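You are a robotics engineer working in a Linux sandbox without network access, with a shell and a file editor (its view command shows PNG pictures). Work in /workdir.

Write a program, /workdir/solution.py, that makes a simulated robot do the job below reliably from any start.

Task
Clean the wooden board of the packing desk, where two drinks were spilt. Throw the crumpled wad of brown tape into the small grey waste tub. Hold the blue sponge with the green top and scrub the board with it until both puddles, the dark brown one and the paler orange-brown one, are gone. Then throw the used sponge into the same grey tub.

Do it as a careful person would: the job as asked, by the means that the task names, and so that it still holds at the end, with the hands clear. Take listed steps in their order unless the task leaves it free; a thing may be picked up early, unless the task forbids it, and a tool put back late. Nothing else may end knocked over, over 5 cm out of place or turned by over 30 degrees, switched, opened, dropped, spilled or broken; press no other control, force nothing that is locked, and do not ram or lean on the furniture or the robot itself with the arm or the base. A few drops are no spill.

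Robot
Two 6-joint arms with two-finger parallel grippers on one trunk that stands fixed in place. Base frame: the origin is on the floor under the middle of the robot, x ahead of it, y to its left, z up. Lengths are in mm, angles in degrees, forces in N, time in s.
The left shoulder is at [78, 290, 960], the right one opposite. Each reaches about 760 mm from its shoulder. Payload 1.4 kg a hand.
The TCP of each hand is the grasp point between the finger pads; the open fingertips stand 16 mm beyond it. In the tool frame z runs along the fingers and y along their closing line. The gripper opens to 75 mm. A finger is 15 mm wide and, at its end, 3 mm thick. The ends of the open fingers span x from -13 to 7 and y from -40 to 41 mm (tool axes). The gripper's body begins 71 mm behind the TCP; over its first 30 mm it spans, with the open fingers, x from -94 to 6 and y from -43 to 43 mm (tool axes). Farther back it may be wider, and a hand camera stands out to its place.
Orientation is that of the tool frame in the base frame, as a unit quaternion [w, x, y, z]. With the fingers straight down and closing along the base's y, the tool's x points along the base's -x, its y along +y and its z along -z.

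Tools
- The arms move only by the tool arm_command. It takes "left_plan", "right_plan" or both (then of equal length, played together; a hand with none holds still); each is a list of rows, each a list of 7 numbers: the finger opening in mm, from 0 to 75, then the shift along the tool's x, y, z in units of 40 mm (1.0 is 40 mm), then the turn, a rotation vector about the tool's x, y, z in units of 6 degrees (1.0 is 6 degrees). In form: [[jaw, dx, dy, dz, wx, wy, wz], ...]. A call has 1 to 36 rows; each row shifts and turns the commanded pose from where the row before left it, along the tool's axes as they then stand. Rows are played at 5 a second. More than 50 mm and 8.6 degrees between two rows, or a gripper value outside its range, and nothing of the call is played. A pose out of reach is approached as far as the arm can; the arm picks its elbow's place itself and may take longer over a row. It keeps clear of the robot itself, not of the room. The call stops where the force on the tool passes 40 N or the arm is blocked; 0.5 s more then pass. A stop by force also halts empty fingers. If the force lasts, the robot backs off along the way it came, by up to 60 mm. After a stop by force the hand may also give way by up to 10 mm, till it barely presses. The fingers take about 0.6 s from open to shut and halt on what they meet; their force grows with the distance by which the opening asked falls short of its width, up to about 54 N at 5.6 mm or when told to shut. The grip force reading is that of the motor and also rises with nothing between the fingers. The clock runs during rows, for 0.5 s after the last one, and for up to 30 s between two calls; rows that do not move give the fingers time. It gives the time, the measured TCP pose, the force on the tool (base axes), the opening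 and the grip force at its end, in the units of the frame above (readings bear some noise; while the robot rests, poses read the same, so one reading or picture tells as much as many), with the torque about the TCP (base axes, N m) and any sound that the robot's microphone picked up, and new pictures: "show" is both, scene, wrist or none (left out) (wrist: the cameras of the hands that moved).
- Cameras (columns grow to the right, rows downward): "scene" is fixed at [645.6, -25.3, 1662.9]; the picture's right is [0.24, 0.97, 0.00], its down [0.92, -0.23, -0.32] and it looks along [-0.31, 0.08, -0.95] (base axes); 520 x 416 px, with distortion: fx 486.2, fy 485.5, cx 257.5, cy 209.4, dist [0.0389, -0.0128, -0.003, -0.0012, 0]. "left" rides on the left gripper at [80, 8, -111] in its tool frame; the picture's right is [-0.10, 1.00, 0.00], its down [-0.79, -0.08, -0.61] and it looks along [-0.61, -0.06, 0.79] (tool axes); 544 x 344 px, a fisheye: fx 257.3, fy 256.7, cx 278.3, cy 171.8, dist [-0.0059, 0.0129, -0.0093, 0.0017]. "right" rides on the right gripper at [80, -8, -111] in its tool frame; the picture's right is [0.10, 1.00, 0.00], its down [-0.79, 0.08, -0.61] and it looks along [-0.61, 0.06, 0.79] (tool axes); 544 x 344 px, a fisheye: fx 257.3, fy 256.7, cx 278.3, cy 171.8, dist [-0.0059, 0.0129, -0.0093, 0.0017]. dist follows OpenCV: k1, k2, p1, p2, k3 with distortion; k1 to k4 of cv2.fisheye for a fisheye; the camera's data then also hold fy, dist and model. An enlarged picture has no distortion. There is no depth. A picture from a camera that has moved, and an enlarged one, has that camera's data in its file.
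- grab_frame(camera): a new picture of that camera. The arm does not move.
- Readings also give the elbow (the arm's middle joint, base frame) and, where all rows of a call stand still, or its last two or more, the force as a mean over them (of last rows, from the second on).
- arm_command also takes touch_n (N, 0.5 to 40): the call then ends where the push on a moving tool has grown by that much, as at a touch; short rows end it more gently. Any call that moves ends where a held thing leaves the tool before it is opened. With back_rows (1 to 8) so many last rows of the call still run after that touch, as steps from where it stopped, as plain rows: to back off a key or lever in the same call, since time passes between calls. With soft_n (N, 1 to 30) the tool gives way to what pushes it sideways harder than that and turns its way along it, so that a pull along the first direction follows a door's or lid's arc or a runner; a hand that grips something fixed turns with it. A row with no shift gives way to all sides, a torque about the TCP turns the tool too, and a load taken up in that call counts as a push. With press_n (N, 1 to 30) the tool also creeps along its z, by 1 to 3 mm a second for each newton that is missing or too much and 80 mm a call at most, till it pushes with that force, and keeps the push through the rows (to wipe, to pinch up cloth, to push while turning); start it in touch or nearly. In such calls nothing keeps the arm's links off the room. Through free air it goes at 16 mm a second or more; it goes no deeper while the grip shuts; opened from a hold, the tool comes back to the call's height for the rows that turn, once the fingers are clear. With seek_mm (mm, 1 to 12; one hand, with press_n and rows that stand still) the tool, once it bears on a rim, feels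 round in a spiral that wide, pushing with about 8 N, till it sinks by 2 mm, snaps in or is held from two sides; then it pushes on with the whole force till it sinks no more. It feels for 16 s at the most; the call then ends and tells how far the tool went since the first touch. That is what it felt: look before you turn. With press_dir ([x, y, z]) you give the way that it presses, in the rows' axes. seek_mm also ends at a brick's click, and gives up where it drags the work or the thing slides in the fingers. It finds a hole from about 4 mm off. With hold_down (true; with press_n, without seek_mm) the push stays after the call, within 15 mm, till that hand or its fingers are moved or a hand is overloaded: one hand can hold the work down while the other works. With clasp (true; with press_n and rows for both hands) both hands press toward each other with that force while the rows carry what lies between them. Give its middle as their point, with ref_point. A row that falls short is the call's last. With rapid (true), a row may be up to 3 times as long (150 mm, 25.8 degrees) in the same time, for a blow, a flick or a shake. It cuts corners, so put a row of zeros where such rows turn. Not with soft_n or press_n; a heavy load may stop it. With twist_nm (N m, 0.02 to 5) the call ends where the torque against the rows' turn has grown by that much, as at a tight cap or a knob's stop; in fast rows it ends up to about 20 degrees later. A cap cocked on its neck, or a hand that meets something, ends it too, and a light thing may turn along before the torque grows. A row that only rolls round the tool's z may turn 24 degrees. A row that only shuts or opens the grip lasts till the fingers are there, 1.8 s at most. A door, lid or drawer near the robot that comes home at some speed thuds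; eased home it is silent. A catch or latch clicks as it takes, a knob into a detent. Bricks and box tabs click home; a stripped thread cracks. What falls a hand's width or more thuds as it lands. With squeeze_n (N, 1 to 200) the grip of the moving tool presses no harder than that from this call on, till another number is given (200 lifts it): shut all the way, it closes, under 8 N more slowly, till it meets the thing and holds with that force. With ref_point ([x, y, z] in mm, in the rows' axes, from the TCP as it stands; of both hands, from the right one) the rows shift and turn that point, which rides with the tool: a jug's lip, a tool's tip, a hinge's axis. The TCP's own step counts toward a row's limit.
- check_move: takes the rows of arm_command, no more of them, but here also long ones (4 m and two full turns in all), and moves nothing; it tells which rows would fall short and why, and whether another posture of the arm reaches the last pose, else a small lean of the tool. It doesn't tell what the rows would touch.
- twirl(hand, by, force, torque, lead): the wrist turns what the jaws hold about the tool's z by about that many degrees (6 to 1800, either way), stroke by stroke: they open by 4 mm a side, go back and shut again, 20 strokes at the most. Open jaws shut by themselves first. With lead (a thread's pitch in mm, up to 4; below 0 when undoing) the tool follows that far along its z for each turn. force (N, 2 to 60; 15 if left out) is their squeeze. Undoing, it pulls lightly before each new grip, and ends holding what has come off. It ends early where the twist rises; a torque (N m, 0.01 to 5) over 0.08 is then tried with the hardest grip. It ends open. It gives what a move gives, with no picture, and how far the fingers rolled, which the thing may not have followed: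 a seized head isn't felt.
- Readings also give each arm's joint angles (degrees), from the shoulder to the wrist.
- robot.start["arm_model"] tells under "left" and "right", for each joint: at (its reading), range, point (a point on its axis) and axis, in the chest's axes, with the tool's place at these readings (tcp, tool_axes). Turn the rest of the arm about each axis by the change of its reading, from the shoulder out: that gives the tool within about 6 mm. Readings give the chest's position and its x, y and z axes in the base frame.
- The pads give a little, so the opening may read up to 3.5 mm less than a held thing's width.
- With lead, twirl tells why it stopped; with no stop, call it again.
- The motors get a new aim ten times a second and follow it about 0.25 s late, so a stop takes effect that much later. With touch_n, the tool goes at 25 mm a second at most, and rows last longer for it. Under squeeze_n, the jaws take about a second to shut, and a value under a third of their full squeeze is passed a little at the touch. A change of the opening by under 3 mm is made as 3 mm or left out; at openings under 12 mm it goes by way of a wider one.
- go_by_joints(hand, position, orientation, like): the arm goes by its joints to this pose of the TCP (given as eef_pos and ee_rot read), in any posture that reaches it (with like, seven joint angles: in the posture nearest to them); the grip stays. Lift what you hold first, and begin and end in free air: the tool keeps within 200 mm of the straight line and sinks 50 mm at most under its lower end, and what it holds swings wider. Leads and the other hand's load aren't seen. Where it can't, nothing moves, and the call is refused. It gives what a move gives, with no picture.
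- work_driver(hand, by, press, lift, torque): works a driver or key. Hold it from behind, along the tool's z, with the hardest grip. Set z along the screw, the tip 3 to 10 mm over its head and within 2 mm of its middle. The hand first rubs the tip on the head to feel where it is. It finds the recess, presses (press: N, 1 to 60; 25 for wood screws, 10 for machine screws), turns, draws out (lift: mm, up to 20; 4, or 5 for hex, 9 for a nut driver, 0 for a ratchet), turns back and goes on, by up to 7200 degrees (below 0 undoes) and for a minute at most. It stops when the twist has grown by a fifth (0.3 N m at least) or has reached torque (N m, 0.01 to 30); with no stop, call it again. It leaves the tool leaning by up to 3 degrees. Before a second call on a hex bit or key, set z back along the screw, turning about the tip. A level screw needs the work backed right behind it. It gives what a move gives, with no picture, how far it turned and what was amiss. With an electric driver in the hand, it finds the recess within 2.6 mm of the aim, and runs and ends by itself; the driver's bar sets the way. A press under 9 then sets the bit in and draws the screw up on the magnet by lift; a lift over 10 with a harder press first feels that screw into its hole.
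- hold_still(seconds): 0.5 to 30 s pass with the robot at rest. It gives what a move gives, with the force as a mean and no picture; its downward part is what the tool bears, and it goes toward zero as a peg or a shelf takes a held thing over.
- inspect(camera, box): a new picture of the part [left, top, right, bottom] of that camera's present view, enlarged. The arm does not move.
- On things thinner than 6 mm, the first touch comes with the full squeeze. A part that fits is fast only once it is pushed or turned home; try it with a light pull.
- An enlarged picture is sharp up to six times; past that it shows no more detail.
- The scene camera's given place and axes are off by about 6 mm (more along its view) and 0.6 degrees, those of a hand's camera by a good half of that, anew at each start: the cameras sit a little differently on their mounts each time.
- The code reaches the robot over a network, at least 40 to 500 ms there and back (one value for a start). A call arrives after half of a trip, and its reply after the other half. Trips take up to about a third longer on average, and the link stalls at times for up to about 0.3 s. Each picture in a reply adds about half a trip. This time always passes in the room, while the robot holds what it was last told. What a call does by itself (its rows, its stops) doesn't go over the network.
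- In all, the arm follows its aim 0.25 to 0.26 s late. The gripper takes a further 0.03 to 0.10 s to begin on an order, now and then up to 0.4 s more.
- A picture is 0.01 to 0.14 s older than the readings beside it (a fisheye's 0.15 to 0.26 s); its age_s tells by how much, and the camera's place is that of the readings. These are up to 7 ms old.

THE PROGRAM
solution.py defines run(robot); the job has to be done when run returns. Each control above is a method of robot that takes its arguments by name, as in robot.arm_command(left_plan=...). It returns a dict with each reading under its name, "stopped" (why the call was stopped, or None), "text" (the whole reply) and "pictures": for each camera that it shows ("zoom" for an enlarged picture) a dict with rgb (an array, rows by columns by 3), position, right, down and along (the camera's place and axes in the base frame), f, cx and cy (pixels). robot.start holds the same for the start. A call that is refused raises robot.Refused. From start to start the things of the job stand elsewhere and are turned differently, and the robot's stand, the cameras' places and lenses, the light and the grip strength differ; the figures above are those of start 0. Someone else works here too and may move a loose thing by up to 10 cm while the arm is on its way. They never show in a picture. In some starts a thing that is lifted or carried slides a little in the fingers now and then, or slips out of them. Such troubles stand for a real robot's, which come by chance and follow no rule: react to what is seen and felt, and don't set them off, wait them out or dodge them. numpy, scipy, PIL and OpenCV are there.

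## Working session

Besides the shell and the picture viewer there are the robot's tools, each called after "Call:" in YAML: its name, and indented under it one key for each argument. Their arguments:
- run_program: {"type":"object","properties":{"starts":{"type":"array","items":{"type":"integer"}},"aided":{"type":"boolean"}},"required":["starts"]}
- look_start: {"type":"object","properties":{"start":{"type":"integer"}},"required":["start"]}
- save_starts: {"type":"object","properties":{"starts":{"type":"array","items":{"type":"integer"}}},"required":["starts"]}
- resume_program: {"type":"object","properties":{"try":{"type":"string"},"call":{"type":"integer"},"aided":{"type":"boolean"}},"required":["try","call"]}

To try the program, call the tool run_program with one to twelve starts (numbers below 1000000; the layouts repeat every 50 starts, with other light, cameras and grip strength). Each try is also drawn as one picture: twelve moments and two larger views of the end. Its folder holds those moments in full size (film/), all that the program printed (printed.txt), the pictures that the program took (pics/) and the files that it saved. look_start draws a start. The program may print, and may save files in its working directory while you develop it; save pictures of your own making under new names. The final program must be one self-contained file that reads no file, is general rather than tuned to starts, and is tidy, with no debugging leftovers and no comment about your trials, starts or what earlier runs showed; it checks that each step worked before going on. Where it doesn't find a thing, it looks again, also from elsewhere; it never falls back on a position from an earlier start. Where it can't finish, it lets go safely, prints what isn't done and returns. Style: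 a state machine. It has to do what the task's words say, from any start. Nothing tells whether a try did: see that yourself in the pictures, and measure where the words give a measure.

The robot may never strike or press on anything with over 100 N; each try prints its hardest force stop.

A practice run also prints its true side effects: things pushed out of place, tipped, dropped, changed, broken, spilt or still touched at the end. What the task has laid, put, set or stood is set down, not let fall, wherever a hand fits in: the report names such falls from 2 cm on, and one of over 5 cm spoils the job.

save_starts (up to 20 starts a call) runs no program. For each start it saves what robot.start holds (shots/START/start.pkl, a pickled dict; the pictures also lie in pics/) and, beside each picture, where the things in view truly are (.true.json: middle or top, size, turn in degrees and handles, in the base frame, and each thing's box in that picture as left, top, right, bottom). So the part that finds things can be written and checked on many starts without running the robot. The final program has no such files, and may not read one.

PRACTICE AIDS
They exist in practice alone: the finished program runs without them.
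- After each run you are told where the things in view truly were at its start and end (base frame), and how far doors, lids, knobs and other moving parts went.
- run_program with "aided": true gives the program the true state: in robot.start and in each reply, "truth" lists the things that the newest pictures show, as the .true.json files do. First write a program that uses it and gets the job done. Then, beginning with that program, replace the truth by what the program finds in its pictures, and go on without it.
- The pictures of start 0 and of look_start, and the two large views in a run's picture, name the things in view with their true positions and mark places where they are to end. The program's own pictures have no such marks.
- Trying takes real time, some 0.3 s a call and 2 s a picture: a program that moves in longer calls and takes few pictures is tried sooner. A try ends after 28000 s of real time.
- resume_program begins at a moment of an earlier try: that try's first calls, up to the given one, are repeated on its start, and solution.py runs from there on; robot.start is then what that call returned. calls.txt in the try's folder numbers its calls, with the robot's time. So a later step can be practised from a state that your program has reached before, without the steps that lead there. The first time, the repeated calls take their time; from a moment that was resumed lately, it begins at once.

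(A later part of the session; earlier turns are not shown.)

```bash
cd /workdir && cat src/3_arm.py src/4_plan.py
```

```text
# -------------------------------------------------------------------------------- arms

OPEN = 75.0
CAMERA_ON_TOOL = np.array([80.0, 0.0, -111.0])
WRIST_ON_TOOL = np.array([-44.0, 0.0, -190.0])
MAX_ROWS = 36
EMPTY_WIDTH = 6.0
NEAREST_X = (255.0, 200.0)      # for the TCP and the camera, to stay off the robot's stand


def gripper_points(opening):
    """Points on the outside of the tapered fingers, the body and the camera (tool frame)."""
    points = []
    for share in np.linspace(0, 1, 17):
        for x in np.linspace(7, -13 - 60 * share, 4):
            points += [(x, side * (opening / 2 + 3 + 21 * share), 16 - 80 * share) for side in (-1, 1)]
    points += [(x, y, -71) for x in (6, -44, -94) for y in (-52, 0, 52)]
    points += [CAMERA_ON_TOOL + (x, y, z) for x in (-13, 13) for y in (-22, 22) for z in (-13, 13)]
    return np.array(points, float)


def fingertips(opening):
    return np.array([(x, y, 16.0) for x in (-13, 7) for y in (-opening / 2, opening / 2)])


def finger_points(opening, side):
    """Corners of one finger (tool frame)."""
    corners = np.array([(7, 0, 16), (7, 3, 16), (-10, 0, 11), (7, 0, -64), (7, 24, -64), (-64, 0, -64)], float)
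    return (corners + [0, opening / 2, 0]) * [1, side, 1]


def tip_depth(pose, opening):
    """How far the lowest fingertip is below the grasp point."""
    return -float((fingertips(opening) @ pose.axes.T)[:, 2].min())


class Kinematics:
    """Tells which poses an arm reaches with its elbow bent and its joints off their ends."""
    JOINTS = [0, 1, 3, 4, 5, 6]

    def __init__(self, start, side):
        model = start["arm_model"][side]
        chest_axes, chest = np.array(start["chest axes"]).T, np.array(start["chest position"])
        self.rest = np.radians(model["at"])[self.JOINTS]
        self.limits = np.radians(np.array(model["range"])[self.JOINTS] + [4, -4])
        self.limits[2, 0], self.limits[3, 1] = np.radians([30, 75])     # elbow and wrist pitch
        self.pivots = np.array(model["point"])[self.JOINTS] @ chest_axes.T + chest
        self.spins = np.array(model["axis"])[self.JOINTS] @ chest_axes.T
        self.spins /= np.linalg.norm(self.spins, axis=1)[:, None]
        self.tcp = chest_axes @ np.array(model["tcp"]) + chest
        self.tool = chest_axes @ np.array(model["tool_axes"]).T
        self.base = self.pivots[0, :2]

    def forward(self, joints):
        """TCP, tool axes, joint axes and joint places for rows of joint angles (radians)."""
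        turn, shift = np.tile(np.eye(3), (len(joints), 1, 1)), np.zeros((len(joints), 3))
        spins, pivots = [], []
        for spin, pivot, change in zip(self.spins, self.pivots, (joints - self.rest).T):
            spins.append(turn @ spin)
            pivots.append(turn @ pivot + shift)
            turn = turn @ Rotation.from_rotvec(np.outer(change, spin)).as_matrix()
            shift = pivots[-1] - turn @ pivot
        return turn @ self.tcp + shift, turn @ self.tool, np.stack(spins, 1), np.stack(pivots, 1)

    def reaches(self, poses):
        """For each pose, whether the arm can take it."""
        positions = np.array([pose.position for pose in poses])
        angles = np.array([(-pose.tilt, pose.roll, pose.heading) for pose in poses])
        axes = Rotation.from_euler("yxz", angles, degrees=True).as_matrix() @ FINGERS_DOWN
        radial = np.arctan2(*(positions[:, :2] - self.base).T[::-1])
        joints = np.tile(np.radians([0.0, 55, 60, 55, 90, 0]), (len(poses), 1))
        joints[:, 0] = radial * np.sign(self.spins[0, 2])
        joints[:, 5] = (np.radians(angles[:, 2]) - radial) * np.sign(self.spins[5, 2])
        for _ in range(25):
            joints = np.clip(joints, *self.limits.T)
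            tcp, tool, spins, pivots = self.forward(joints)
            twist = Rotation.from_matrix(axes @ tool.transpose(0, 2, 1)).as_rotvec()
            error = np.hstack([positions - tcp, 200 * twist])
            slopes = np.concatenate([np.cross(spins, tcp[:, None] - pivots), 200 * spins], axis=2)
            step = np.linalg.solve(slopes @ slopes.transpose(0, 2, 1) + 200 * np.eye(6),
                                   slopes @ error[..., None])[..., 0]
            joints = joints + step / np.maximum(1, np.abs(step).max(axis=1, keepdims=True) / 0.4)
        ahead = np.column_stack([positions[:, 0], (positions + axes @ CAMERA_ON_TOOL)[:, 0]])
        return (np.linalg.norm(error, axis=1) < 1.0) & (ahead > NEAREST_X).all(axis=1)

    def cheapest(self, options):
        """Of (cost, poses, plan) options, the cheapest plan whose poses are all in reach."""
        options = sorted(options, key=lambda option: option[0])
        for first in range(0, len(options), 150):
            batch = options[first:first + 150]
            reached = iter(self.reaches([pose for _, poses, _ in batch for pose in poses]))
            for _, poses, plan in batch:
                if all([next(reached) for _ in poses]):
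                    return plan
        return None


class CameraMount:
    """Learns how far a hand camera sits off its given place, from the open fingers' edges."""
    FINGER_EDGE = np.array([(-35, 0, -25), (-10, 0, 9), (6.5, 0, 14.5), (7, 2, 14.5),
                            (7, 6.5, -10), (7, 18, -40)])

    def __init__(self):
        steps = np.meshgrid(np.arange(-8, 8.1, 0.5), np.arange(-8, 8.1, 1), np.arange(-6, 6.1, 2))
        self.shifts = np.column_stack([step.ravel() for step in steps])    # right, down, along
        self.votes = -0.001 * (self.shifts ** 2).sum(axis=1)

    @staticmethod
    def _axes(picture):
        return np.array([picture["right"], picture["down"], picture["along"]])

    def learn(self, picture, pose, opening):
        light = cv2.GaussianBlur(np.log(picture["rgb"].sum(axis=2).astype("f4") + 30), (0, 0), 0.8)
        edge = np.vstack([np.linspace(a, b, 8, endpoint=False)
                          for a, b in zip(self.FINGER_EDGE, self.FINGER_EDGE[1:])])
        for side in (-1, 1):
            points = pose.carry((edge + [0, opening / 2, 0]) * [1, side, 1])
            cells = np.dstack(project(picture, points - (self.shifts @ self._axes(picture))[:, None]))
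            outward = side * np.gradient(cells, axis=1)[..., ::-1] * [1, -1]
            outward *= 1.5 / np.linalg.norm(outward, axis=2, keepdims=True)
            outside, inside = (cv2.remap(light, (cells + way * outward).astype("f4"), None, cv2.INTER_LINEAR)
                               for way in (1, -1))
            self.votes += np.clip(outside - inside, -0.1, 0.5).mean(axis=1)

    def corrected(self, picture):
        shift = self.shifts[np.argmax(self.votes)] @ self._axes(picture)
        return dict(picture, position=np.asarray(picture["position"]) + shift)


class Setback(Exception):
    """A step did not work out; the job goes back to looking at the desk."""


class Arm:
    """One arm, moved to poses in the base frame.

    Rows of arm_command are steps from the commanded pose, which the soft arm trails and
    which cannot be read; `aim` keeps track of it.
    """

    def __init__(self, robot, side):
        self.robot, self.side = robot, side
        self.model = Kinematics(robot.start, side)
        self._read(robot.start)
        self.aim = self.pose
        self.opening = OPEN
        self.load = None              # points round what the hand holds, in the tool frame
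        self.offset = np.zeros(3)     # from the scene camera's places to this arm's readings
        self.wood_colour = Map(robot.start["pictures"][side]).wood_colour
        self.mount = CameraMount()
        self.mount.learn(robot.start["pictures"][side], self.pose, self.width)

    def _read(self, reply):
        w, x, y, z = reply[f"{self.side}_ee_rot"]
        self.pose = Pose.of(reply[f"{self.side}_eef_pos"], Rotation.from_quat([x, y, z, w]).as_matrix())
        self.width = reply[f"{self.side}_grip_width"]
        self.force = np.array(reply[f"{self.side}_force"])  # dbg
        self.reply = reply

    def radial(self, xy):
        return bearing(xy - self.model.base)

    def distance(self, xy):
        return float(np.linalg.norm(xy - self.model.base))

    def hand(self):
        """Points on the gripper and its load (tool frame)."""
        return np.vstack([self.load, gripper_points(self.width)])

    def outline(self):
        """Points whose hull holds the load, the hand and the forearm, as the scene camera sees them."""
        joints = [self.pose.carry(WRIST_ON_TOOL), self.reply[f"{self.side}_elbow"]]
        cube = np.array(list(product((-50, 50), repeat=3)))
        return np.vstack([self.pose.carry(self.hand()), *(cube + joint for joint in joints)]) - self.offset

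    def _play(self, path, **options):
        """Play one row for each pose of the path."""
        for first in range(0, len(path), MAX_ROWS):
            rows = []
            for pose in path[first:first + MAX_ROWS]:
                axes = self.aim.axes
                turn = Rotation.from_matrix(axes.T @ pose.axes).as_rotvec(degrees=True)
                shift = axes.T @ (pose.position - self.aim.position)
                rows.append([float(value) for value in (self.opening, *shift / 40, *turn / 6)])
                self.aim = pose
            self._read(self.robot.arm_command(**{f"{self.side}_plan": rows}, **options))
            if self.reply["stopped"]:
                self.aim = self.pose
                raise Setback(f"the {self.side} arm stopped: {self.reply['stopped']}")
            if self.load is not None and self.width < EMPTY_WIDTH:
                raise Setback(f"the {self.side} hand is empty")

    def _path(self, poses, step):
        path, last = [], self.aim
        for pose in poses:
            rows = max(np.linalg.norm(pose.position - last.position) / step,
                       np.abs(pose.angles - last.angles).sum() / 6, 1)
            rows = int(np.ceil(rows))
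            path += [last.toward(pose, (row + 1) / rows) for row in range(rows)]
            last = pose
        return path

    def slide(self, *poses, step=20):
        self._play(self._path(poses, step))

    def move(self, *poses, step=30):
        """A move that ends in free air, where the arm rests near its aim even if rows fell short."""
        self.slide(*poses, step=step)
        lag = np.array([9, 9, 16])
        self.aim = Pose(self.pose.position + np.clip(self.aim.position - self.pose.position, -lag, lag),
                        *(self.pose.angles + np.clip(self.aim.angles - self.pose.angles, -2.5, 2.5)))

    def approach(self, pose, step=12):
        """Go to a pose nearby, making up for the lag that the last reading showed."""
        lag = self.pose.position - self.aim.position
        self.move(pose.shifted(-lag * [0.6, 0.6, 1]), step=step)

    def centre_on(self, xy, tolerance=1.5):
        """Nudge the hand along its closing line until it is over this place."""
        across = at(unit(self.aim.heading + 90), 0)
        for _ in range(4):
            miss = (xy - self.pose.xy) @ across[:2]
            if abs(miss) < tolerance:
                return
            self.move(self.aim.shifted(0.8 * miss * across))

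    def sink_to(self, z, step=8):
        """Sink through free air to this height."""
        for _ in range(5):
            if self.pose.z - z < 1.0:
                return
            self.move(self.aim.at_height(z - max(0.0, self.pose.z - self.aim.z)), step=step)
        if self.pose.z - z > 4:
            raise Setback(f"something is under the {self.side} hand")

    def rise_to(self, z, step=15):
        if self.pose.z < z - 3:
            self.move(self.aim.at_height(z + 7), step=step)

    def touch_down(self, expected_z, give):
        """Sink until the hand or its load bears on the board and the arm has given way this much."""
        self.slide(self.aim.shifted(-max(12.0, self.pose.z - expected_z - 12) * UP), step=8)
        free_lag = min(self.pose.z - self.aim.z, 14.0)
        while (missing := give + free_lag - (self.pose.z - self.aim.z)) > 1:
            if self.pose.z < expected_z - 30:
                raise Setback(f"the {self.side} hand does not feel the board")
            self.slide(self.aim.shifted(-(missing + 2) * UP), step=8)
            self.robot.say("   td", self.pose.position, self.pose.z - self.aim.z, free_lag, self.force)  # dbg

    def holds(self):
        """Whether the load is still there once the fingers have had time to shut."""
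        if self.load is not None:
            self._read(self.robot.hold_still(seconds=1.5))
            if self.width < EMPTY_WIDTH:
                self.load = None
        return self.load is not None

    def set_jaws(self, opening, squeeze=200):
        self.opening, self.load = opening, None
        self._play([self.aim] * 2, squeeze_n=squeeze)

    def picture(self):
        self._play([self.aim], show="wrist")
        picture = self.reply["pictures"][self.side]
        if self.opening > 40 and self.width > 40:
            self.mount.learn(picture, self.pose, self.width)
        return dict(self.mount.corrected(picture), wood_colour=self.wood_colour)

    def look(self):
        picture = self.picture()
        parts = [finger_points(self.width, side) for side in (-1, 1)]
        parts += [] if self.load is None else [self.load]
        return CloseUp(picture, [self.pose.carry(part) for part in parts])


# ---------------------------------------------------------------------------- planning

TRAVEL_Z = 865.0            # at this height the hand and its load pass over the tub
RELEASE_LIFT = 35.0         # by which the hand rises from what it has let go
TUB_WALL = 4.0
WAD_GRIP_HEIGHT = 3.0       # of the fingertips above the board
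SPONGE_GRIP_HEIGHT = 12.0
SPONGE_GRIP_BACK = 6.0      # leaning fingers bear on the sponge ahead of the grasp point
SCRUB_TILT = 45.0           # the lean that lets the right arm reach the far side of the board
SCRUB_LAG = 12.0            # by which the sponge trails its aim as it slides


def shortfall(value, wanted):
    return max(0.0, wanted - value)


def with_tips_at(pose, opening, z):
    return pose.at_height(z + tip_depth(pose, opening))


def crowding(points, obstacles, wanted=12.0):
    """By how much these points come nearer to the obstacles than is wanted."""
    return sum(shortfall(box.distance(points).min(), wanted) for box in obstacles)


def with_reserve(arm, pose, spare=10.0):
    """The pose, the one above it, and both a little farther out, to leave room to correct."""
    poses = [pose, pose.at_height(max(TRAVEL_Z, pose.z + RELEASE_LIFT))]
    return poses + [p.over(p.xy + spare * unit(arm.radial(p.xy))) for p in poses]


def width_across(wad, heading):
    along, across = unit(heading - wad.yaw)
    return float(np.hypot(wad.length * across, wad.width * along))


def plan_wad_grip(arm, wad, obstacles, shunned):
    """The best (cost, pose, opening) in which this arm takes the wad, or None.

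    Headings near the shunned ones cost more.
    """
    options = []
    for turn, (room, aside) in product(range(-105, 106, 7), ((30, 0), (18, 0), (22, -6), (22, 6))):
        heading = arm.radial(wad.xy) + turn
        skew = abs(wrap(heading - wad.yaw, 180))
        opening = min(OPEN, width_across(wad, heading) + room)
        hand = gripper_points(opening)
        base_cost = (min(skew ** 2 / 30, 60 + (90 - skew) ** 2 / 10) + abs(turn) / 12 + (30 - room)
                     + 2 * abs(aside) + 20 * sum(abs(wrap(heading - other)) < 30 for other in shunned))
        for tilt, roll, back in product((15, 25, 35, 45), (0, -10, 10), (0, 10) if skew > 70 else (0,)):
            xy = wad.xy + aside * unit(heading + 90) - back * unit(heading)
            pose = with_tips_at(Pose(at(xy, 0), heading, tilt, roll), opening, wad.foot + WAD_GRIP_HEIGHT)
            sight = np.linspace(at(wad.xy, wad.top), pose.carry(CAMERA_ON_TOOL) + 35 * UP, 12)
            cost = (base_cost + (tilt - 25) ** 2 / 25 + abs(roll) + back * (55 - tilt) / 12
                    + 5 * crowding(pose.carry(hand), obstacles) + 20 * crowding(sight, obstacles, 2))
            options.append((cost, with_reserve(arm, pose), (cost, pose, opening)))
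    return arm.model.cheapest(options)


def plan_feel(arm, grip, view, obstacles):
    """A pose like the grip in which the shut fingers touch bare wood close by, or None."""
    room = view.room()
    options = []
    for distance, angle in product((45, 60, 80, 110), range(0, 360, 20)):
        pose = with_tips_at(grip.over(grip.xy + distance * unit(angle)), 0, BOARD_Z)
        cost = (distance / 5 + 2 * shortfall(view.sample(room, pose.carry(fingertips(0))).min(), 20)
                + 3 * crowding(pose.carry(gripper_points(0)), obstacles, 15))
        options.append((cost, with_reserve(arm, pose), pose))
    return arm.model.cheapest(options)


def sponge_grip(sponge, heading, tilt, roll=0.0, back=SPONGE_GRIP_BACK):
    pose = Pose(at(sponge.xy - back * unit(heading), 0), heading, tilt, roll)
    return with_tips_at(pose, OPEN, sponge.foot + SPONGE_GRIP_HEIGHT)


def sponge_grips(arm, sponge, obstacles, tilts, rolls=(0,)):
    """(cost, pose) for ways to take the sponge across its width."""
    for half_turn, tilt, roll, back in product((0, 180), tilts, rolls, (0, 10, -10)):
        turn = wrap(sponge.yaw + half_turn - arm.radial(sponge.xy))
        pose = sponge_grip(sponge, arm.radial(sponge.xy) + turn, tilt, roll, SPONGE_GRIP_BACK + back)
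        yield (abs(tilt - 25) / 3 + 2 * abs(roll) + abs(back) + abs(turn) / 12
               + 3 * crowding(pose.carry(gripper_points(OPEN)), obstacles)), pose


def plan_handover(giver, taker, view, sponge, tub):
    """Poses in which the giver takes the sponge and sets it down to suit the taker, or None."""
    room = view.room(ignored=sponge)
    options = []
    for xy in view.xy[::8, ::8][room[::8, ::8] > 45]:
        if taker.distance(xy) < 620 and giver.distance(xy) < 520:
            for turn in (0, -15, -30):
                spot = replace(sponge, xy=xy, yaw=taker.radial(xy) + turn)
                grip = sponge_grip(spot, spot.yaw, SCRUB_TILT)
                cost = (3 * shortfall(view.sample(room, spot.surface()).min(), 35) + abs(turn) / 5
                        + np.linalg.norm(xy - sponge.xy) / 20
                        + 3 * crowding(grip.carry(gripper_points(OPEN)), [tub], 20))
                options.append((cost, with_reserve(taker, grip, 30), spot))
    spot = taker.model.cheapest(options)
    if not spot:
        return None
    options = []
    for cost, grip in sponge_grips(giver, sponge, [tub], (4, 12, 18, 25, 32, 40, 48), (0, -6, 6, -12, 12)):
        back = (sponge.xy - grip.xy) @ unit(grip.heading)
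        for heading in (spot.yaw, spot.yaw - 180):
            put = sponge_grip(spot, heading, grip.tilt, grip.roll, back)
            extra = (abs(heading - grip.heading) / 20 + abs(heading - giver.radial(spot.xy)) / 8
                     + 3 * crowding(put.carry(gripper_points(OPEN)), [tub]))
            options.append((cost + extra, with_reserve(giver, grip) + [put, put.shifted(40 * UP)], (grip, put)))
    return giver.model.cheapest(options)


def plan_drop(arm, tub, tilt):
    """The pose from which the arm's load falls most freely into the tub, or None."""
    mouth = replace(tub, length=tub.length - 2 * TUB_WALL, width=tub.width - 2 * TUB_WALL)
    hand = np.vstack([arm.load, fingertips(OPEN)])
    radial = arm.radial(tub.xy)
    options = []
    for turn, more_tilt, roll in product(range(-100, 101, 5), range(0, 41, 8), range(0, 49, 12)):
        if tilt + more_tilt > 62:
            continue
        pose = Pose(np.zeros(3), radial + turn, tilt + more_tilt, -np.sign(turn) * roll)
        height = tub.top + 12 - pose.carry(hand)[:, 2].min()
        points = pose.carry(arm.load)[:, :2]
        for short in (0, 7, 14):
            xy = tub.xy - short * unit(radial) - points.mean(axis=0)
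            margin = -mouth.outline_distance(points + xy).max()
            cost = -min(margin, 20) + roll / 8 + more_tilt / 8 + short / 4 + abs(turn) / 40
            drop = replace(pose, position=at(xy, height))
            options += [(cost + (20 - spare) / 2, with_reserve(arm, drop, spare), drop) for spare in (20, 10, 0)]
    return arm.model.cheapest(options)


def scrubbing_give(arm, xy):
    """How far the arm, which is softer farther out, gives way when it bears down with about 5 N."""
    return float(np.clip(15 * (arm.distance(xy) / 570) ** 2, 8, 18))


def scrubbing_aim(pose):
    """The aim that holds the hand in this pose once the arm has given way against the board."""
    return replace(pose, tilt=pose.tilt - 5).shifted(-at(17 * unit(pose.heading), 26))


def scrub_loop(stain, heading, margin):
    """Places for the sponge's middle on a loop that takes it over all of a stain and a margin."""
    axes = np.array([unit(heading), unit(heading + 90)])
    local = stain @ axes.T
    low, high = local.min(axis=0), local.max(axis=0)
    half = np.maximum((high - low - [SPONGE.length, SPONGE.width]) / 2 + [30, 24], 18) + SCRUB_LAG + margin
    circle = np.array([unit(angle) for angle in range(0, 360, 30)])
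    return ((low + high) / 2 + half * np.sign(circle) * np.abs(circle) ** 0.7) @ axes


def plan_scrub(arm, stain, grip, tub, headings, margin):
    """A loop of poses that scrubs the stain with the sponge as taken by this grip, or None.

    Each pose is drawn toward the stain's middle as far as reach and the tub demand.
    """
    hand = arm.hand()
    shares = np.linspace(1, -0.5, 10)
    options = []
    for heading in headings:
        pose = replace(grip.over((0, 0)), heading=heading)
        turn = heading - arm.radial(stain.mean(axis=0))
        lead = pose.carry(arm.load)[:, :2].mean(axis=0)
        places = scrub_loop(stain, heading, margin) - lead
        middle = places.mean(axis=0)
        poses = [pose.over(middle + share * (xy - middle)) for xy in places for share in shares]
        fine = arm.model.reaches([scrubbing_aim(p) for p in poses])
        fine = (fine & [not crowding(p.carry(hand), [tub], 2) for p in poses]).reshape(len(places), -1)
        loop = [poses[k * len(shares) + row.argmax()] for k, row in enumerate(fine) if row.any()]
        if len(loop) > 3:
            covers = [replace(SPONGE, xy=p.xy + lead, yaw=p.heading).outline_distance(stain) < -14 for p in loop]
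            dwell = np.mean(covers, axis=0)
            options.append((5 * np.mean(dwell < 0.1) - np.percentile(dwell, 2) + abs(turn) / 100, loop))
    return min(options, key=lambda option: option[0])[1] if options else None
```

```bash
cd /workdir && cat src/5_job.py src/9_debug.py dev/build.sh
```

```text
# ----------------------------------------------------------------------------- the job

PARKED = {"left": Pose(np.array([300.0, 390.0, 1030.0]), 20, 18),
          "right": Pose(np.array([270.0, -440.0, 1000.0]), -30, 12)}
# The left hand passes here so that it stays high until it is clear of the cartons.
LEFT_GATE = Pose(np.array([300.0, 160.0, 1020.0]), -25, 18)
LOOKOUTS = [("right", (380, 20)), ("right", (470, -130)), ("left", (340, 130)), ("left", (470, 90))]
SQUEEZE = 15
CARRY_HEIGHT = 30.0
SCRUB_ROUNDS = 4            # of three loops each
ATTEMPTS = {"survey": 25, "search": 7, "take_wad": 7, "bin_wad": 8, "take_sponge": 10, "pass_sponge": 6,
            "scrub": 20, "check_board": 9, "bin_sponge": 8, "recover": 16}


class Job:
    """The states are the methods named in ATTEMPTS; each returns the next, or None at the end."""

    def __init__(self, robot):
        self.robot = robot
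        self.left, self.right = Arm(robot, "left"), Arm(robot, "right")
        self.arm = self.right           # the arm at work
        self.state = self.last_state = "survey"
        self.attempts = dict.fromkeys(ATTEMPTS, 0)
        self.wood_colour = Map(robot.start["pictures"]["scene"]).wood_colour
        self.view = self.tub = self.sponge = self.wad = None
        self.puddles = []               # each as the points that it covered at first
        self.unscrubbed = None          # a close view of each puddle
        self.stains = None              # what is still to be scrubbed, once scrubbing has begun
        self.wad_grips = []             # (arm, pose) of each try to take the wad
        self.grip = self.green_top = None
        self.opening = OPEN             # with which the hand came down round its load
        self.wad_binned = self.board_clean = self.sponge_binned = False

    def run(self):
        while self.state and self.attempts[self.state] < ATTEMPTS[self.state]:
            self.note("STATE", self.state)
            self.attempts[self.state] += 1
            try:
                self.state = getattr(self, self.state)()
            except (Setback, self.robot.Refused) as setback:
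                print(f"{self.state}: {setback}")
                self.note("SETBACK", setback)
                if self.state != "recover":
                    self.state, self.last_state = "recover", self.state
        self.finish()

    # ---- looking

    def scene(self):
        picture = self.robot.grab_frame(camera="scene")["pictures"]["scene"]
        return Map(dict(picture, wood_colour=self.wood_colour))

    def scene_close(self, xy, reach):
        area = around(xy, reach)
        picture = self.robot.start["pictures"]["scene"]
        u, v = project(picture, [(x, y, BOARD_Z) for x in area[:2] for y in area[2:]])
        rows, columns = picture["rgb"].shape[:2]
        box = [int(np.clip(u.min(), 0, columns - 40)), int(np.clip(v.min(), 0, rows - 40)),
               int(np.clip(u.max() + 1, 40, columns)), int(np.clip(v.max() + 1, 40, rows))]
        picture = self.robot.inspect(camera="scene", box=box)["pictures"]["zoom"]
        return Map(dict(picture, wood_colour=self.wood_colour), area, 1.0)

    def take_in(self, view):
        """Add what a view shows to what is known."""
        self.tub = self.tub or view.find_tub()
        self.sponge = self.sponge or view.find_sponge()
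        if not self.tub:
            return
        tub = view.silhouette(self.tub.surface())
        patches = [patch for patch in view.brown_patches()
                   if self.right.distance(patch.xy) < 730 and not view.sample(tub, patch.xy)]
        self.wad = self.wad or view.wad_among(patches)
        for patch in patches:
            known = any(np.linalg.norm(patch.xy - puddle.mean(axis=0)) < 60 for puddle in self.puddles)
            if patch.area > 1700 and not known and self.stains is None:
                self.puddles.append(patch.points)

    def look_in_tub(self):
        if self.tub and (self.attempts["bin_wad"] or self.attempts["take_sponge"]):
            view = self.scene_close(self.tub.xy, 120)
            self.wad_binned |= not self.wad and view.shows_in_tub(self.tub, view.tape, 150)
            self.sponge_binned = view.shows_in_tub(self.tub, view.green | view.blue, 1800)
            self.note("in tub", self.wad_binned, self.sponge_binned)

    def obstacles(self):
        return [box for box in (self.tub, self.sponge) if box]

    def missing(self):
        found = {"the tub": self.tub, "the wad": self.wad or self.wad_binned,
                 "the sponge": self.sponge or self.sponge_binned, "a puddle": len(self.puddles) >= 2}
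        return [name for name, thing in found.items() if not thing]

    def stand_aside(self, xy):
        """Hold the load over other parts of the board in turn, to give a view of this place."""
        arm = self.arm
        places = [puddle.mean(axis=0) for puddle in self.puddles] + [self.grip.xy, self.tub.xy]
        for place in sorted(places, key=lambda place: -np.linalg.norm(place - xy)):
            pose = Pose(at(place, TRAVEL_Z), arm.radial(place), self.grip.tilt)
            if arm.model.reaches([pose])[0]:
                self.travel(arm, pose, step=20)
                yield

    def tub_stayed(self):
        """Check that the tub is where it was; if it is not, find it anew."""
        if not self.scene().tub_has_moved(self.tub, self.view, self.arm.outline()):
            return True
        self.note("TUB MOVED")
        for _ in self.stand_aside(self.tub.xy):
            view = self.scene()
            tub = view.find_tub()
            if tub:
                self.view, self.tub = view, tub
                return False
        raise Setback("the tub is out of sight")

    def locate_sponge(self):
        """Renew the arm's offset from where the scene camera sees the held sponge; gives the change."""
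        arm = self.arm
        whole, layer = (arm.pose.carry(points) - arm.offset for points in (arm.load, self.green_top))
        view = self.scene_close(self.view.meets(whole.mean(axis=0) - self.view.camera, BOARD_Z), 110)
        change = -at(view.held_sponge_shift(whole, layer), 0)
        self.note("load located", change[:2], arm.offset)
        arm.offset = arm.offset + change
        return change

    # ---- moving

    def park(self, arm):
        home = PARKED[arm.side]
        if np.linalg.norm(arm.pose.position - home.position) > 25:
            arm.rise_to(TRAVEL_Z)
            arm.move(*([LEFT_GATE, home] if arm is self.left else [home]), step=45)

    def travel(self, arm, pose, step=35):
        """Go to above this pose, high enough to pass over the tub."""
        height = max(TRAVEL_Z + arm.offset[2], pose.z)
        arm.rise_to(height)
        gate = [LEFT_GATE] if arm is self.left and arm.pose.z > 1000 else []
        arm.move(*gate, pose.at_height(height), step=step)

    def carry(self, pose):
        """Take the load to above this pose, low over the board unless the tub is in the way."""
        arm = self.arm
        above = pose.shifted(CARRY_HEIGHT * UP)
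        start = arm.aim.at_height(above.z)
        swept = np.vstack([start.toward(above, share).carry(arm.hand()) for share in np.linspace(0, 1, 30)])
        if crowding(swept, [self.tub.shifted(arm.offset)], 15):
            self.travel(arm, pose, step=20)
        else:
            arm.rise_to(above.z)
        arm.move(above, step=18)

    def go_to_view(self, arm, grip, opening):
        """Go to where the hand camera sees the place of this grip."""
        self.arm = arm
        self.opening = arm.opening = opening
        back = 0.6 * (TRAVEL_Z - grip.z) * np.tan(np.radians(grip.tilt))
        above = grip.shifted(arm.offset).at_height(TRAVEL_Z)
        views = [above.over(above.xy - share * back * unit(grip.heading)) for share in (1, 0.5, 0)]
        self.travel(arm, views[np.argmax(arm.model.reaches(views))])

    def shut_on(self, name):
        arm = self.arm
        arm.set_jaws(0, SQUEEZE)
        self.note("gripped")
        if arm.width < EMPTY_WIDTH:
            raise Setback(f"the fingers missed {name}")
        self.grip = arm.pose

    def let_go(self, opening):
        """Open the hand and lift it slowly clear; True if the fingers then shut on nothing."""
        arm = self.arm
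        arm.set_jaws(opening)
        arm.rise_to(arm.pose.z + RELEASE_LIFT, step=5)
        arm.set_jaws(0, SQUEEZE)
        self.note("let go")
        return arm.width < EMPTY_WIDTH

    def set_down(self):
        """Put the load on the board.  The hand swerves as it starts to rise, so it opens just after."""
        for _ in range(3):
            self.arm.touch_down(self.grip.z + 10, 7)
            self.note("put")
            self.arm.rise_to(self.arm.pose.z + 4, step=5)
            if self.let_go(self.opening):
                return
        raise Setback("the load clings to a finger")

    def throw(self):
        """Let the load fall into the tub; False if the tub has moved meanwhile."""
        arm = self.arm
        drop = plan_drop(arm, self.tub.shifted(arm.offset), self.grip.tilt)
        if not drop:
            raise Setback("the tub is out of reach")
        self.note("drop", drop)
        self.travel(arm, drop, step=20)
        for _ in range(3):
            arm.approach(drop)
            if not self.tub_stayed():
                return False
            if self.green_top is not None:
                drop = drop.shifted(self.locate_sponge())
            if np.linalg.norm(drop.xy - arm.pose.xy) < 5:
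                break
        self.note("release", drop)
        for _ in range(3):
            if self.let_go(OPEN):
                return True
            arm.approach(drop.shifted(15 * UP))
        raise Setback("the load clings to a finger")

    # ---- states

    def survey(self):
        """With the hands out of the way, see where everything is and what is done."""
        self.park(self.left)
        self.park(self.right)
        view = self.scene()
        stayed = self.tub and not view.tub_has_moved(self.tub, self.view)
        self.tub = view.find_tub() or (self.tub if stayed else None)
        self.view, self.sponge, self.wad = view, None, None
        self.take_in(view)
        self.look_in_tub()
        self.note("survey", self.tub, self.sponge, self.wad, [p.mean(axis=0) for p in self.puddles])
        return "search" if self.missing() else self.next_step()

    def search(self):
        """Look again for what is missing: in enlarged pictures, then with the hand cameras."""
        for xy in product((370, 530, 690), (-200, 20, 240)):
            if self.missing():
                self.take_in(self.scene_close(np.array(xy), 170))
        for side, xy in LOOKOUTS:
            if self.missing():
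                arm = self.arm = getattr(self, side)
                arm.move(Pose(at(xy, 1000), arm.radial(np.array(xy)), 22))
                self.take_in(Map(arm.picture()))
                self.park(arm)
        self.look_in_tub()
        self.note("search", self.tub, self.sponge, self.wad, [p.mean(axis=0) for p in self.puddles])
        if self.missing():
            print("not in sight:", ", ".join(self.missing()))
        return self.next_step()

    def next_step(self):
        """The first step that is still to do and can be done with what is in sight."""
        if self.tub and self.wad and not self.wad_binned:
            return "take_wad"
        if self.tub and self.sponge and self.puddles and not self.sponge_binned:
            may_begin = not self.missing() or self.attempts["search"] > 1
            return "take_sponge" if may_begin else "survey"
        return "survey" if self.missing() else None

    def sight_wad(self, reach):
        """Renew the arm's offset from where its camera sees the wad."""
        arm = self.arm
        wad = arm.look().find_wad(self.wad.shifted(arm.offset), reach)
        self.note("wad seen", wad)
        if not wad or abs(wrap(wad.yaw - self.wad.yaw, 180)) > 25:
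            raise Setback("the wad is not where it was")
        arm.offset = wad.middle - self.wad.middle

    def feel_board(self, grip):
        """Touch the board beside this grip with shut fingers, to learn at what height it reads."""
        arm = self.arm
        feel = plan_feel(arm, grip, self.view, self.obstacles() + [self.wad])
        if not feel:
            raise Setback("there is no room beside the wad")
        arm.opening = 0
        self.travel(arm, feel.shifted(arm.offset))
        arm.move(feel.shifted(arm.offset + 30 * UP), step=15)
        arm.touch_down(feel.z + arm.offset[2], 6)
        self.note("felt", arm.pose.z - feel.z)
        if abs(arm.pose.z - feel.z) > 25:
            raise Setback("the fingers do not find the board beside the wad")
        arm.offset = at(arm.offset, arm.pose.z - feel.z)
        arm.rise_to(TRAVEL_Z)
        arm.opening = self.opening

    def choose_wad_grip(self):
        """The arm, pose and opening for the wad; ways already tried at this place are shunned."""
        plans = []
        for arm in (self.right, self.left):
            shunned = [grip.heading for other, grip in self.wad_grips
                       if other is arm and np.linalg.norm(grip.xy - self.wad.xy) < 25]
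            plan = plan_wad_grip(arm, self.wad, self.obstacles(), shunned)
            if plan:
                plans.append((plan[0] + 8 * (arm is self.left), arm, *plan[1:]))
        if not plans:
            raise Setback("the wad is out of reach")
        _, arm, grip, opening = min(plans, key=lambda plan: plan[0])
        self.wad_grips.append((arm, grip))
        return arm, grip, opening

    def take_wad(self):
        arm, grip, opening = self.choose_wad_grip()
        self.note("wad plan", grip, opening)
        self.go_to_view(arm, grip, opening)
        self.sight_wad(45)
        self.feel_board(grip)
        self.travel(arm, grip.shifted(arm.offset))
        for height in (62, 35):
            arm.approach(grip.shifted(arm.offset + height * UP))
            self.sight_wad(25)
        grip, wad = grip.shifted(arm.offset), self.wad.shifted(arm.offset)
        arm.approach(grip.shifted(25 * UP))
        arm.centre_on(grip.xy)
        arm.sink_to(grip.z)
        self.note("down", grip)
        arm.set_jaws(width_across(wad, grip.heading) + 9)
        arm.slide(arm.aim.shifted(-11 * UP), step=6)    # the fingertips must get under the wad's bulge
        self.note("pressed")
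        arm.look()  # dbg
        self.shut_on("the wad")
        if arm.width < 0.75 * WAD.width and self.attempts["take_wad"] < 3:
            raise Setback("the fingers have only the edge of the wad")
        forward = unit(grip.heading)
        crosswise = arm.width > (WAD.length + WAD.width) / 2
        held = replace(wad, xy=arm.pose.xy + forward * ((wad.xy - arm.pose.xy) @ forward),
                       yaw=grip.heading + 90 * crosswise)
        arm.load = arm.pose.in_tool(held.surface())
        self.green_top = None
        return "bin_wad"

    def bin_wad(self):
        return "survey" if self.throw() else "bin_wad"

    def sight_sponge(self, expected, grip, back, reach):
        """Look at the sponge; gives it and the grip on it, as they will read once the hand is down.

        The hand leans some degrees from its reading, so the sponge is seen to lean and seems
        to drift as the hand comes down.
        """
        view = self.arm.look()
        fit = view.find_sponge(expected, reach)
        self.note("sponge seen", view.fits)
        if not fit:
            raise Setback("the sponge is not where it was")
        drift = (self.arm.pose.z - fit.box.top) * fit.upright[:2]
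        sponge = replace(fit.box, xy=fit.box.xy + drift)
        heading = grip.heading + wrap(sponge.yaw - grip.heading, 180)
        roll = -np.degrees(fit.upright[:2] @ unit(heading + 90))
        return sponge, sponge_grip(sponge, heading, grip.tilt, grip.roll + roll, back)

    def grip_sponge(self, arm, planned):
        back = (self.sponge.xy - planned.xy) @ unit(planned.heading)
        self.go_to_view(arm, planned, OPEN)
        sponge, grip = self.sight_sponge(self.sponge.shifted(arm.offset), planned, back, 45)
        arm.move(grip.at_height(arm.aim.z), grip.shifted(32 * UP), step=15)
        sponge, grip = self.sight_sponge(sponge, planned, back, 20)
        arm.approach(grip.shifted(29 * UP))
        arm.centre_on(grip.xy)
        board = grip.z - SPONGE_GRIP_HEIGHT
        arm.touch_down(board, 6)
        self.note("felt", arm.pose.z - board, grip)
        if arm.pose.z - board > 16:
            raise Setback("a finger has come down on the sponge")
        sponge = sponge.shifted((arm.pose.z - board) * UP)
        height = arm.pose.z + SPONGE_GRIP_HEIGHT
        arm.rise_to(height + 11, step=6)        # the arm sinks to a height more exactly than it rises
        arm.sink_to(height)
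        self.note("down")
        arm.look()  # dbg
        arm.offset = sponge.middle - self.sponge.middle
        self.shut_on("the sponge")
        arm.load = arm.pose.in_tool(sponge.surface())
        self.green_top = arm.pose.in_tool(green_layer_of(sponge).surface())

    def take_sponge(self):
        arm = self.right
        options = sponge_grips(arm, self.sponge, [self.tub], [SCRUB_TILT])
        grip = arm.model.cheapest([(cost, with_reserve(arm, pose), pose) for cost, pose in options if cost < 40])
        if not grip:
            return "pass_sponge"
        if self.stains is None:
            self.unscrubbed = [self.scene_close(puddle.mean(axis=0), 110) for puddle in self.puddles]
        self.grip_sponge(arm, grip)
        if self.stains is None:
            self.stains = sorted(self.puddles, key=lambda puddle: arm.distance(puddle.mean(axis=0)))
        return "scrub" if self.stains else "check_board"

    def pass_sponge(self):
        """Lay the sponge where, and turn it so that, the right hand can take it for scrubbing."""
        for arm in (self.left, self.right):
            plan = plan_handover(arm, self.right, self.view, self.sponge, self.tub)
            if plan:
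                grip, put = plan
                self.note("stage", grip, put)
                self.grip_sponge(arm, grip)
                self.carry(replace(put.shifted(arm.offset), roll=self.grip.roll))
                self.set_down()
                return "survey"
        raise Setback("the sponge is out of reach")

    def scrub(self):
        arm, stain = self.right, self.stains[0]
        headings = arm.radial(stain.mean(axis=0)) + np.array([0, -15, 15, -30, 30, -50, 50])
        margin = min(7 * self.attempts["check_board"], 14)      # what was missed gets a wider loop
        for _ in range(3):
            loop = plan_scrub(arm, stain + arm.offset[:2], self.grip, self.tub.shifted(arm.offset), headings, margin)
            if not loop:
                raise Setback("a stain is out of reach")
            middle = loop[0].over(np.mean([pose.xy for pose in loop], axis=0))
            headings = [middle.heading]
            self.carry(scrubbing_aim(middle).at_height(middle.z))
            if not self.tub_stayed():
                return "scrub"
            if np.linalg.norm(self.locate_sponge()) < 5:
                break
        arm.touch_down(middle.z, scrubbing_give(arm, middle.xy))
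        self.note("down", stain.mean(axis=0), middle, len(loop), np.ptp([p.xy for p in loop], axis=0))
        arm.look()  # dbg
        depth = arm.aim.z
        for count in range(SCRUB_ROUNDS):
            poses = [middle.toward(pose, size) for size in (1, 0.6, 1) for pose in loop[::(-1) ** count]]
            arm.slide(*(scrubbing_aim(pose).at_height(depth) for pose in poses + [middle]), step=22)
            self.note("rubbed", arm.pose.z - depth)
        arm.rise_to(arm.pose.z + CARRY_HEIGHT)
        self.stains.pop(0)
        return "scrub" if self.stains else "check_board"

    def check_board(self):
        """Look closely at where the puddles were; whatever is left is scrubbed again."""
        stains = []
        for puddle, before in zip(self.puddles, self.unscrubbed):
            xy = puddle.mean(axis=0)
            residue = None
            for _ in self.stand_aside(xy):
                residue = self.scene_close(xy, 110).residue(puddle, before)
                if residue is not None:
                    break
            if residue is None:
                raise Setback("a puddle's place is out of sight")
            self.note("residue", xy, len(residue), residue.mean(axis=0) if len(residue) else "")
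            if len(residue):
                stains.append(residue)
        self.board_clean = not stains and len(self.puddles) >= 2
        self.stains = stains if self.attempts["check_board"] < 6 else []
        return "scrub" if self.stains else "bin_sponge"

    def bin_sponge(self):
        return "survey" if self.throw() else "bin_sponge"

    def recover(self):
        """After a setback: go on with the load if it is still held, or else start from a fresh look."""
        arm = self.arm
        if not arm.holds():
            self.let_go(self.opening)
            return "survey"
        if self.last_state == "pass_sponge":
            self.set_down()
            return "survey"
        arm.rise_to(TRAVEL_Z + arm.offset[2])
        return self.last_state

    def finish(self):
        """Leave the hands empty and clear, and tell what is not done."""
        try:
            if self.arm.holds():
                self.carry(self.grip)
                self.set_down()
            self.park(self.left)
            self.park(self.right)
        except (Setback, self.robot.Refused) as setback:
            print(f"finish: {setback}")
        for puddle, b in zip(self.puddles, self.unscrubbed or []): r = self.scene_close(puddle.mean(axis=0), 110).residue(puddle, b); self.note("end", 9999 if r is None else len(r))  # dbg
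        steps = {"the wad is not in the tub": self.wad_binned, "the board is not clean": self.board_clean,
                 "the sponge is not in the tub": self.sponge_binned}
        undone = [text for text, done in steps.items() if not done]
        print("Not done: " + "; ".join(undone) if undone else "Done.")


def run(robot):
    Job(robot).run()


# ---- development wrapper
np.set_printoptions(precision=1, suppress=True, linewidth=250)
class Spy:
    def __init__(s, r):
        s.r = r; s.start = r.start; s.Refused = r.Refused; s.truth = {}; s.t = 0; s.p = 0; s.n = 0; s.side = 'right'; s.see(r.start); s.out = open('log.txt', 'w')
    def say(s, *a): print(*map(_fmt, a), file=s.out, flush=True)
    def see(s, rep):
        for t in rep.get('truth') or []: s.truth[t['name']] = t
        s.t = rep.get('time_s', s.t)
    def __getattr__(s, name):
        f = getattr(s.r, name)
        def g(**kw):
            rep = f(**kw); s.see(rep); s.n += 1; s.p += len(rep.get('pictures') or {})
            if name == 'arm_command':
                s.side = 'left' if 'left_plan' in kw else 'right'
                if rep['stopped']: print('  !!', s.n, rep['stopped'][:200], file=s.out)
                for l in rep['text'].split('\n'):
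                    if 'reach' in l or 'sound' in l or 'heard' in l or 'thud' in l or 'microphone' in l: print('  !!', s.n, l[:200], file=s.out)
            return rep
        return g
def _fmt(a):
    if isinstance(a, Box): return f'Box({a.xy} yaw {wrap(a.yaw,180):.0f} foot {a.foot:.1f})'
    if isinstance(a, Pose): return f'Pose({a.position} {a.angles})'
    if isinstance(a, list): return '<'+' '.join(map(_fmt,a))+'>'
    if isinstance(a, Fit): return f'{_fmt(a.box)} m{a.misfit:.2f} l{a.lean:.1f}'
    if isinstance(a, (float, np.floating)): return f'{a:.2f}'
    return str(a)
def _note(self, *args):
    s = self.robot; arm = getattr(self, s.side); o = ''
    if s.truth and args[0] != 'STATE':
        for n in ('tape wad', 'sponge', 'desk waste tub'):
            t = s.truth.get(n)
            if t and (np.linalg.norm(np.array(t['centre'][:2]) - arm.pose.xy) < 60 or args[0] == 'end'): o += f" T:{n.split()[-1]}{np.array(t['centre'])}"
    print(f'#{s.n} t{s.t:.0f} p{s.p}', *map(_fmt, args), '' if args[0] == 'STATE' else f'|{s.side[0]} {arm.pose.position} {arm.pose.angles} w{arm.width} F{arm.force}' + o, file=s.out, flush=True)
Job.note = _note
def run(robot):
    Job(Spy(robot)).run()
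cd /workdir/src
if [ "$1" = final ]; then
  cat 1_head.py 2_vision.py 3_arm.py 4_plan.py 5_job.py | grep -v -e '# dbg$' -e '^ *self\.note(' > ../solution.py
else
  cat 1_head.py 2_vision.py 3_arm.py 4_plan.py 5_job.py 9_debug.py > ../solution.py
fi
python3 -m py_compile ../solution.py
```

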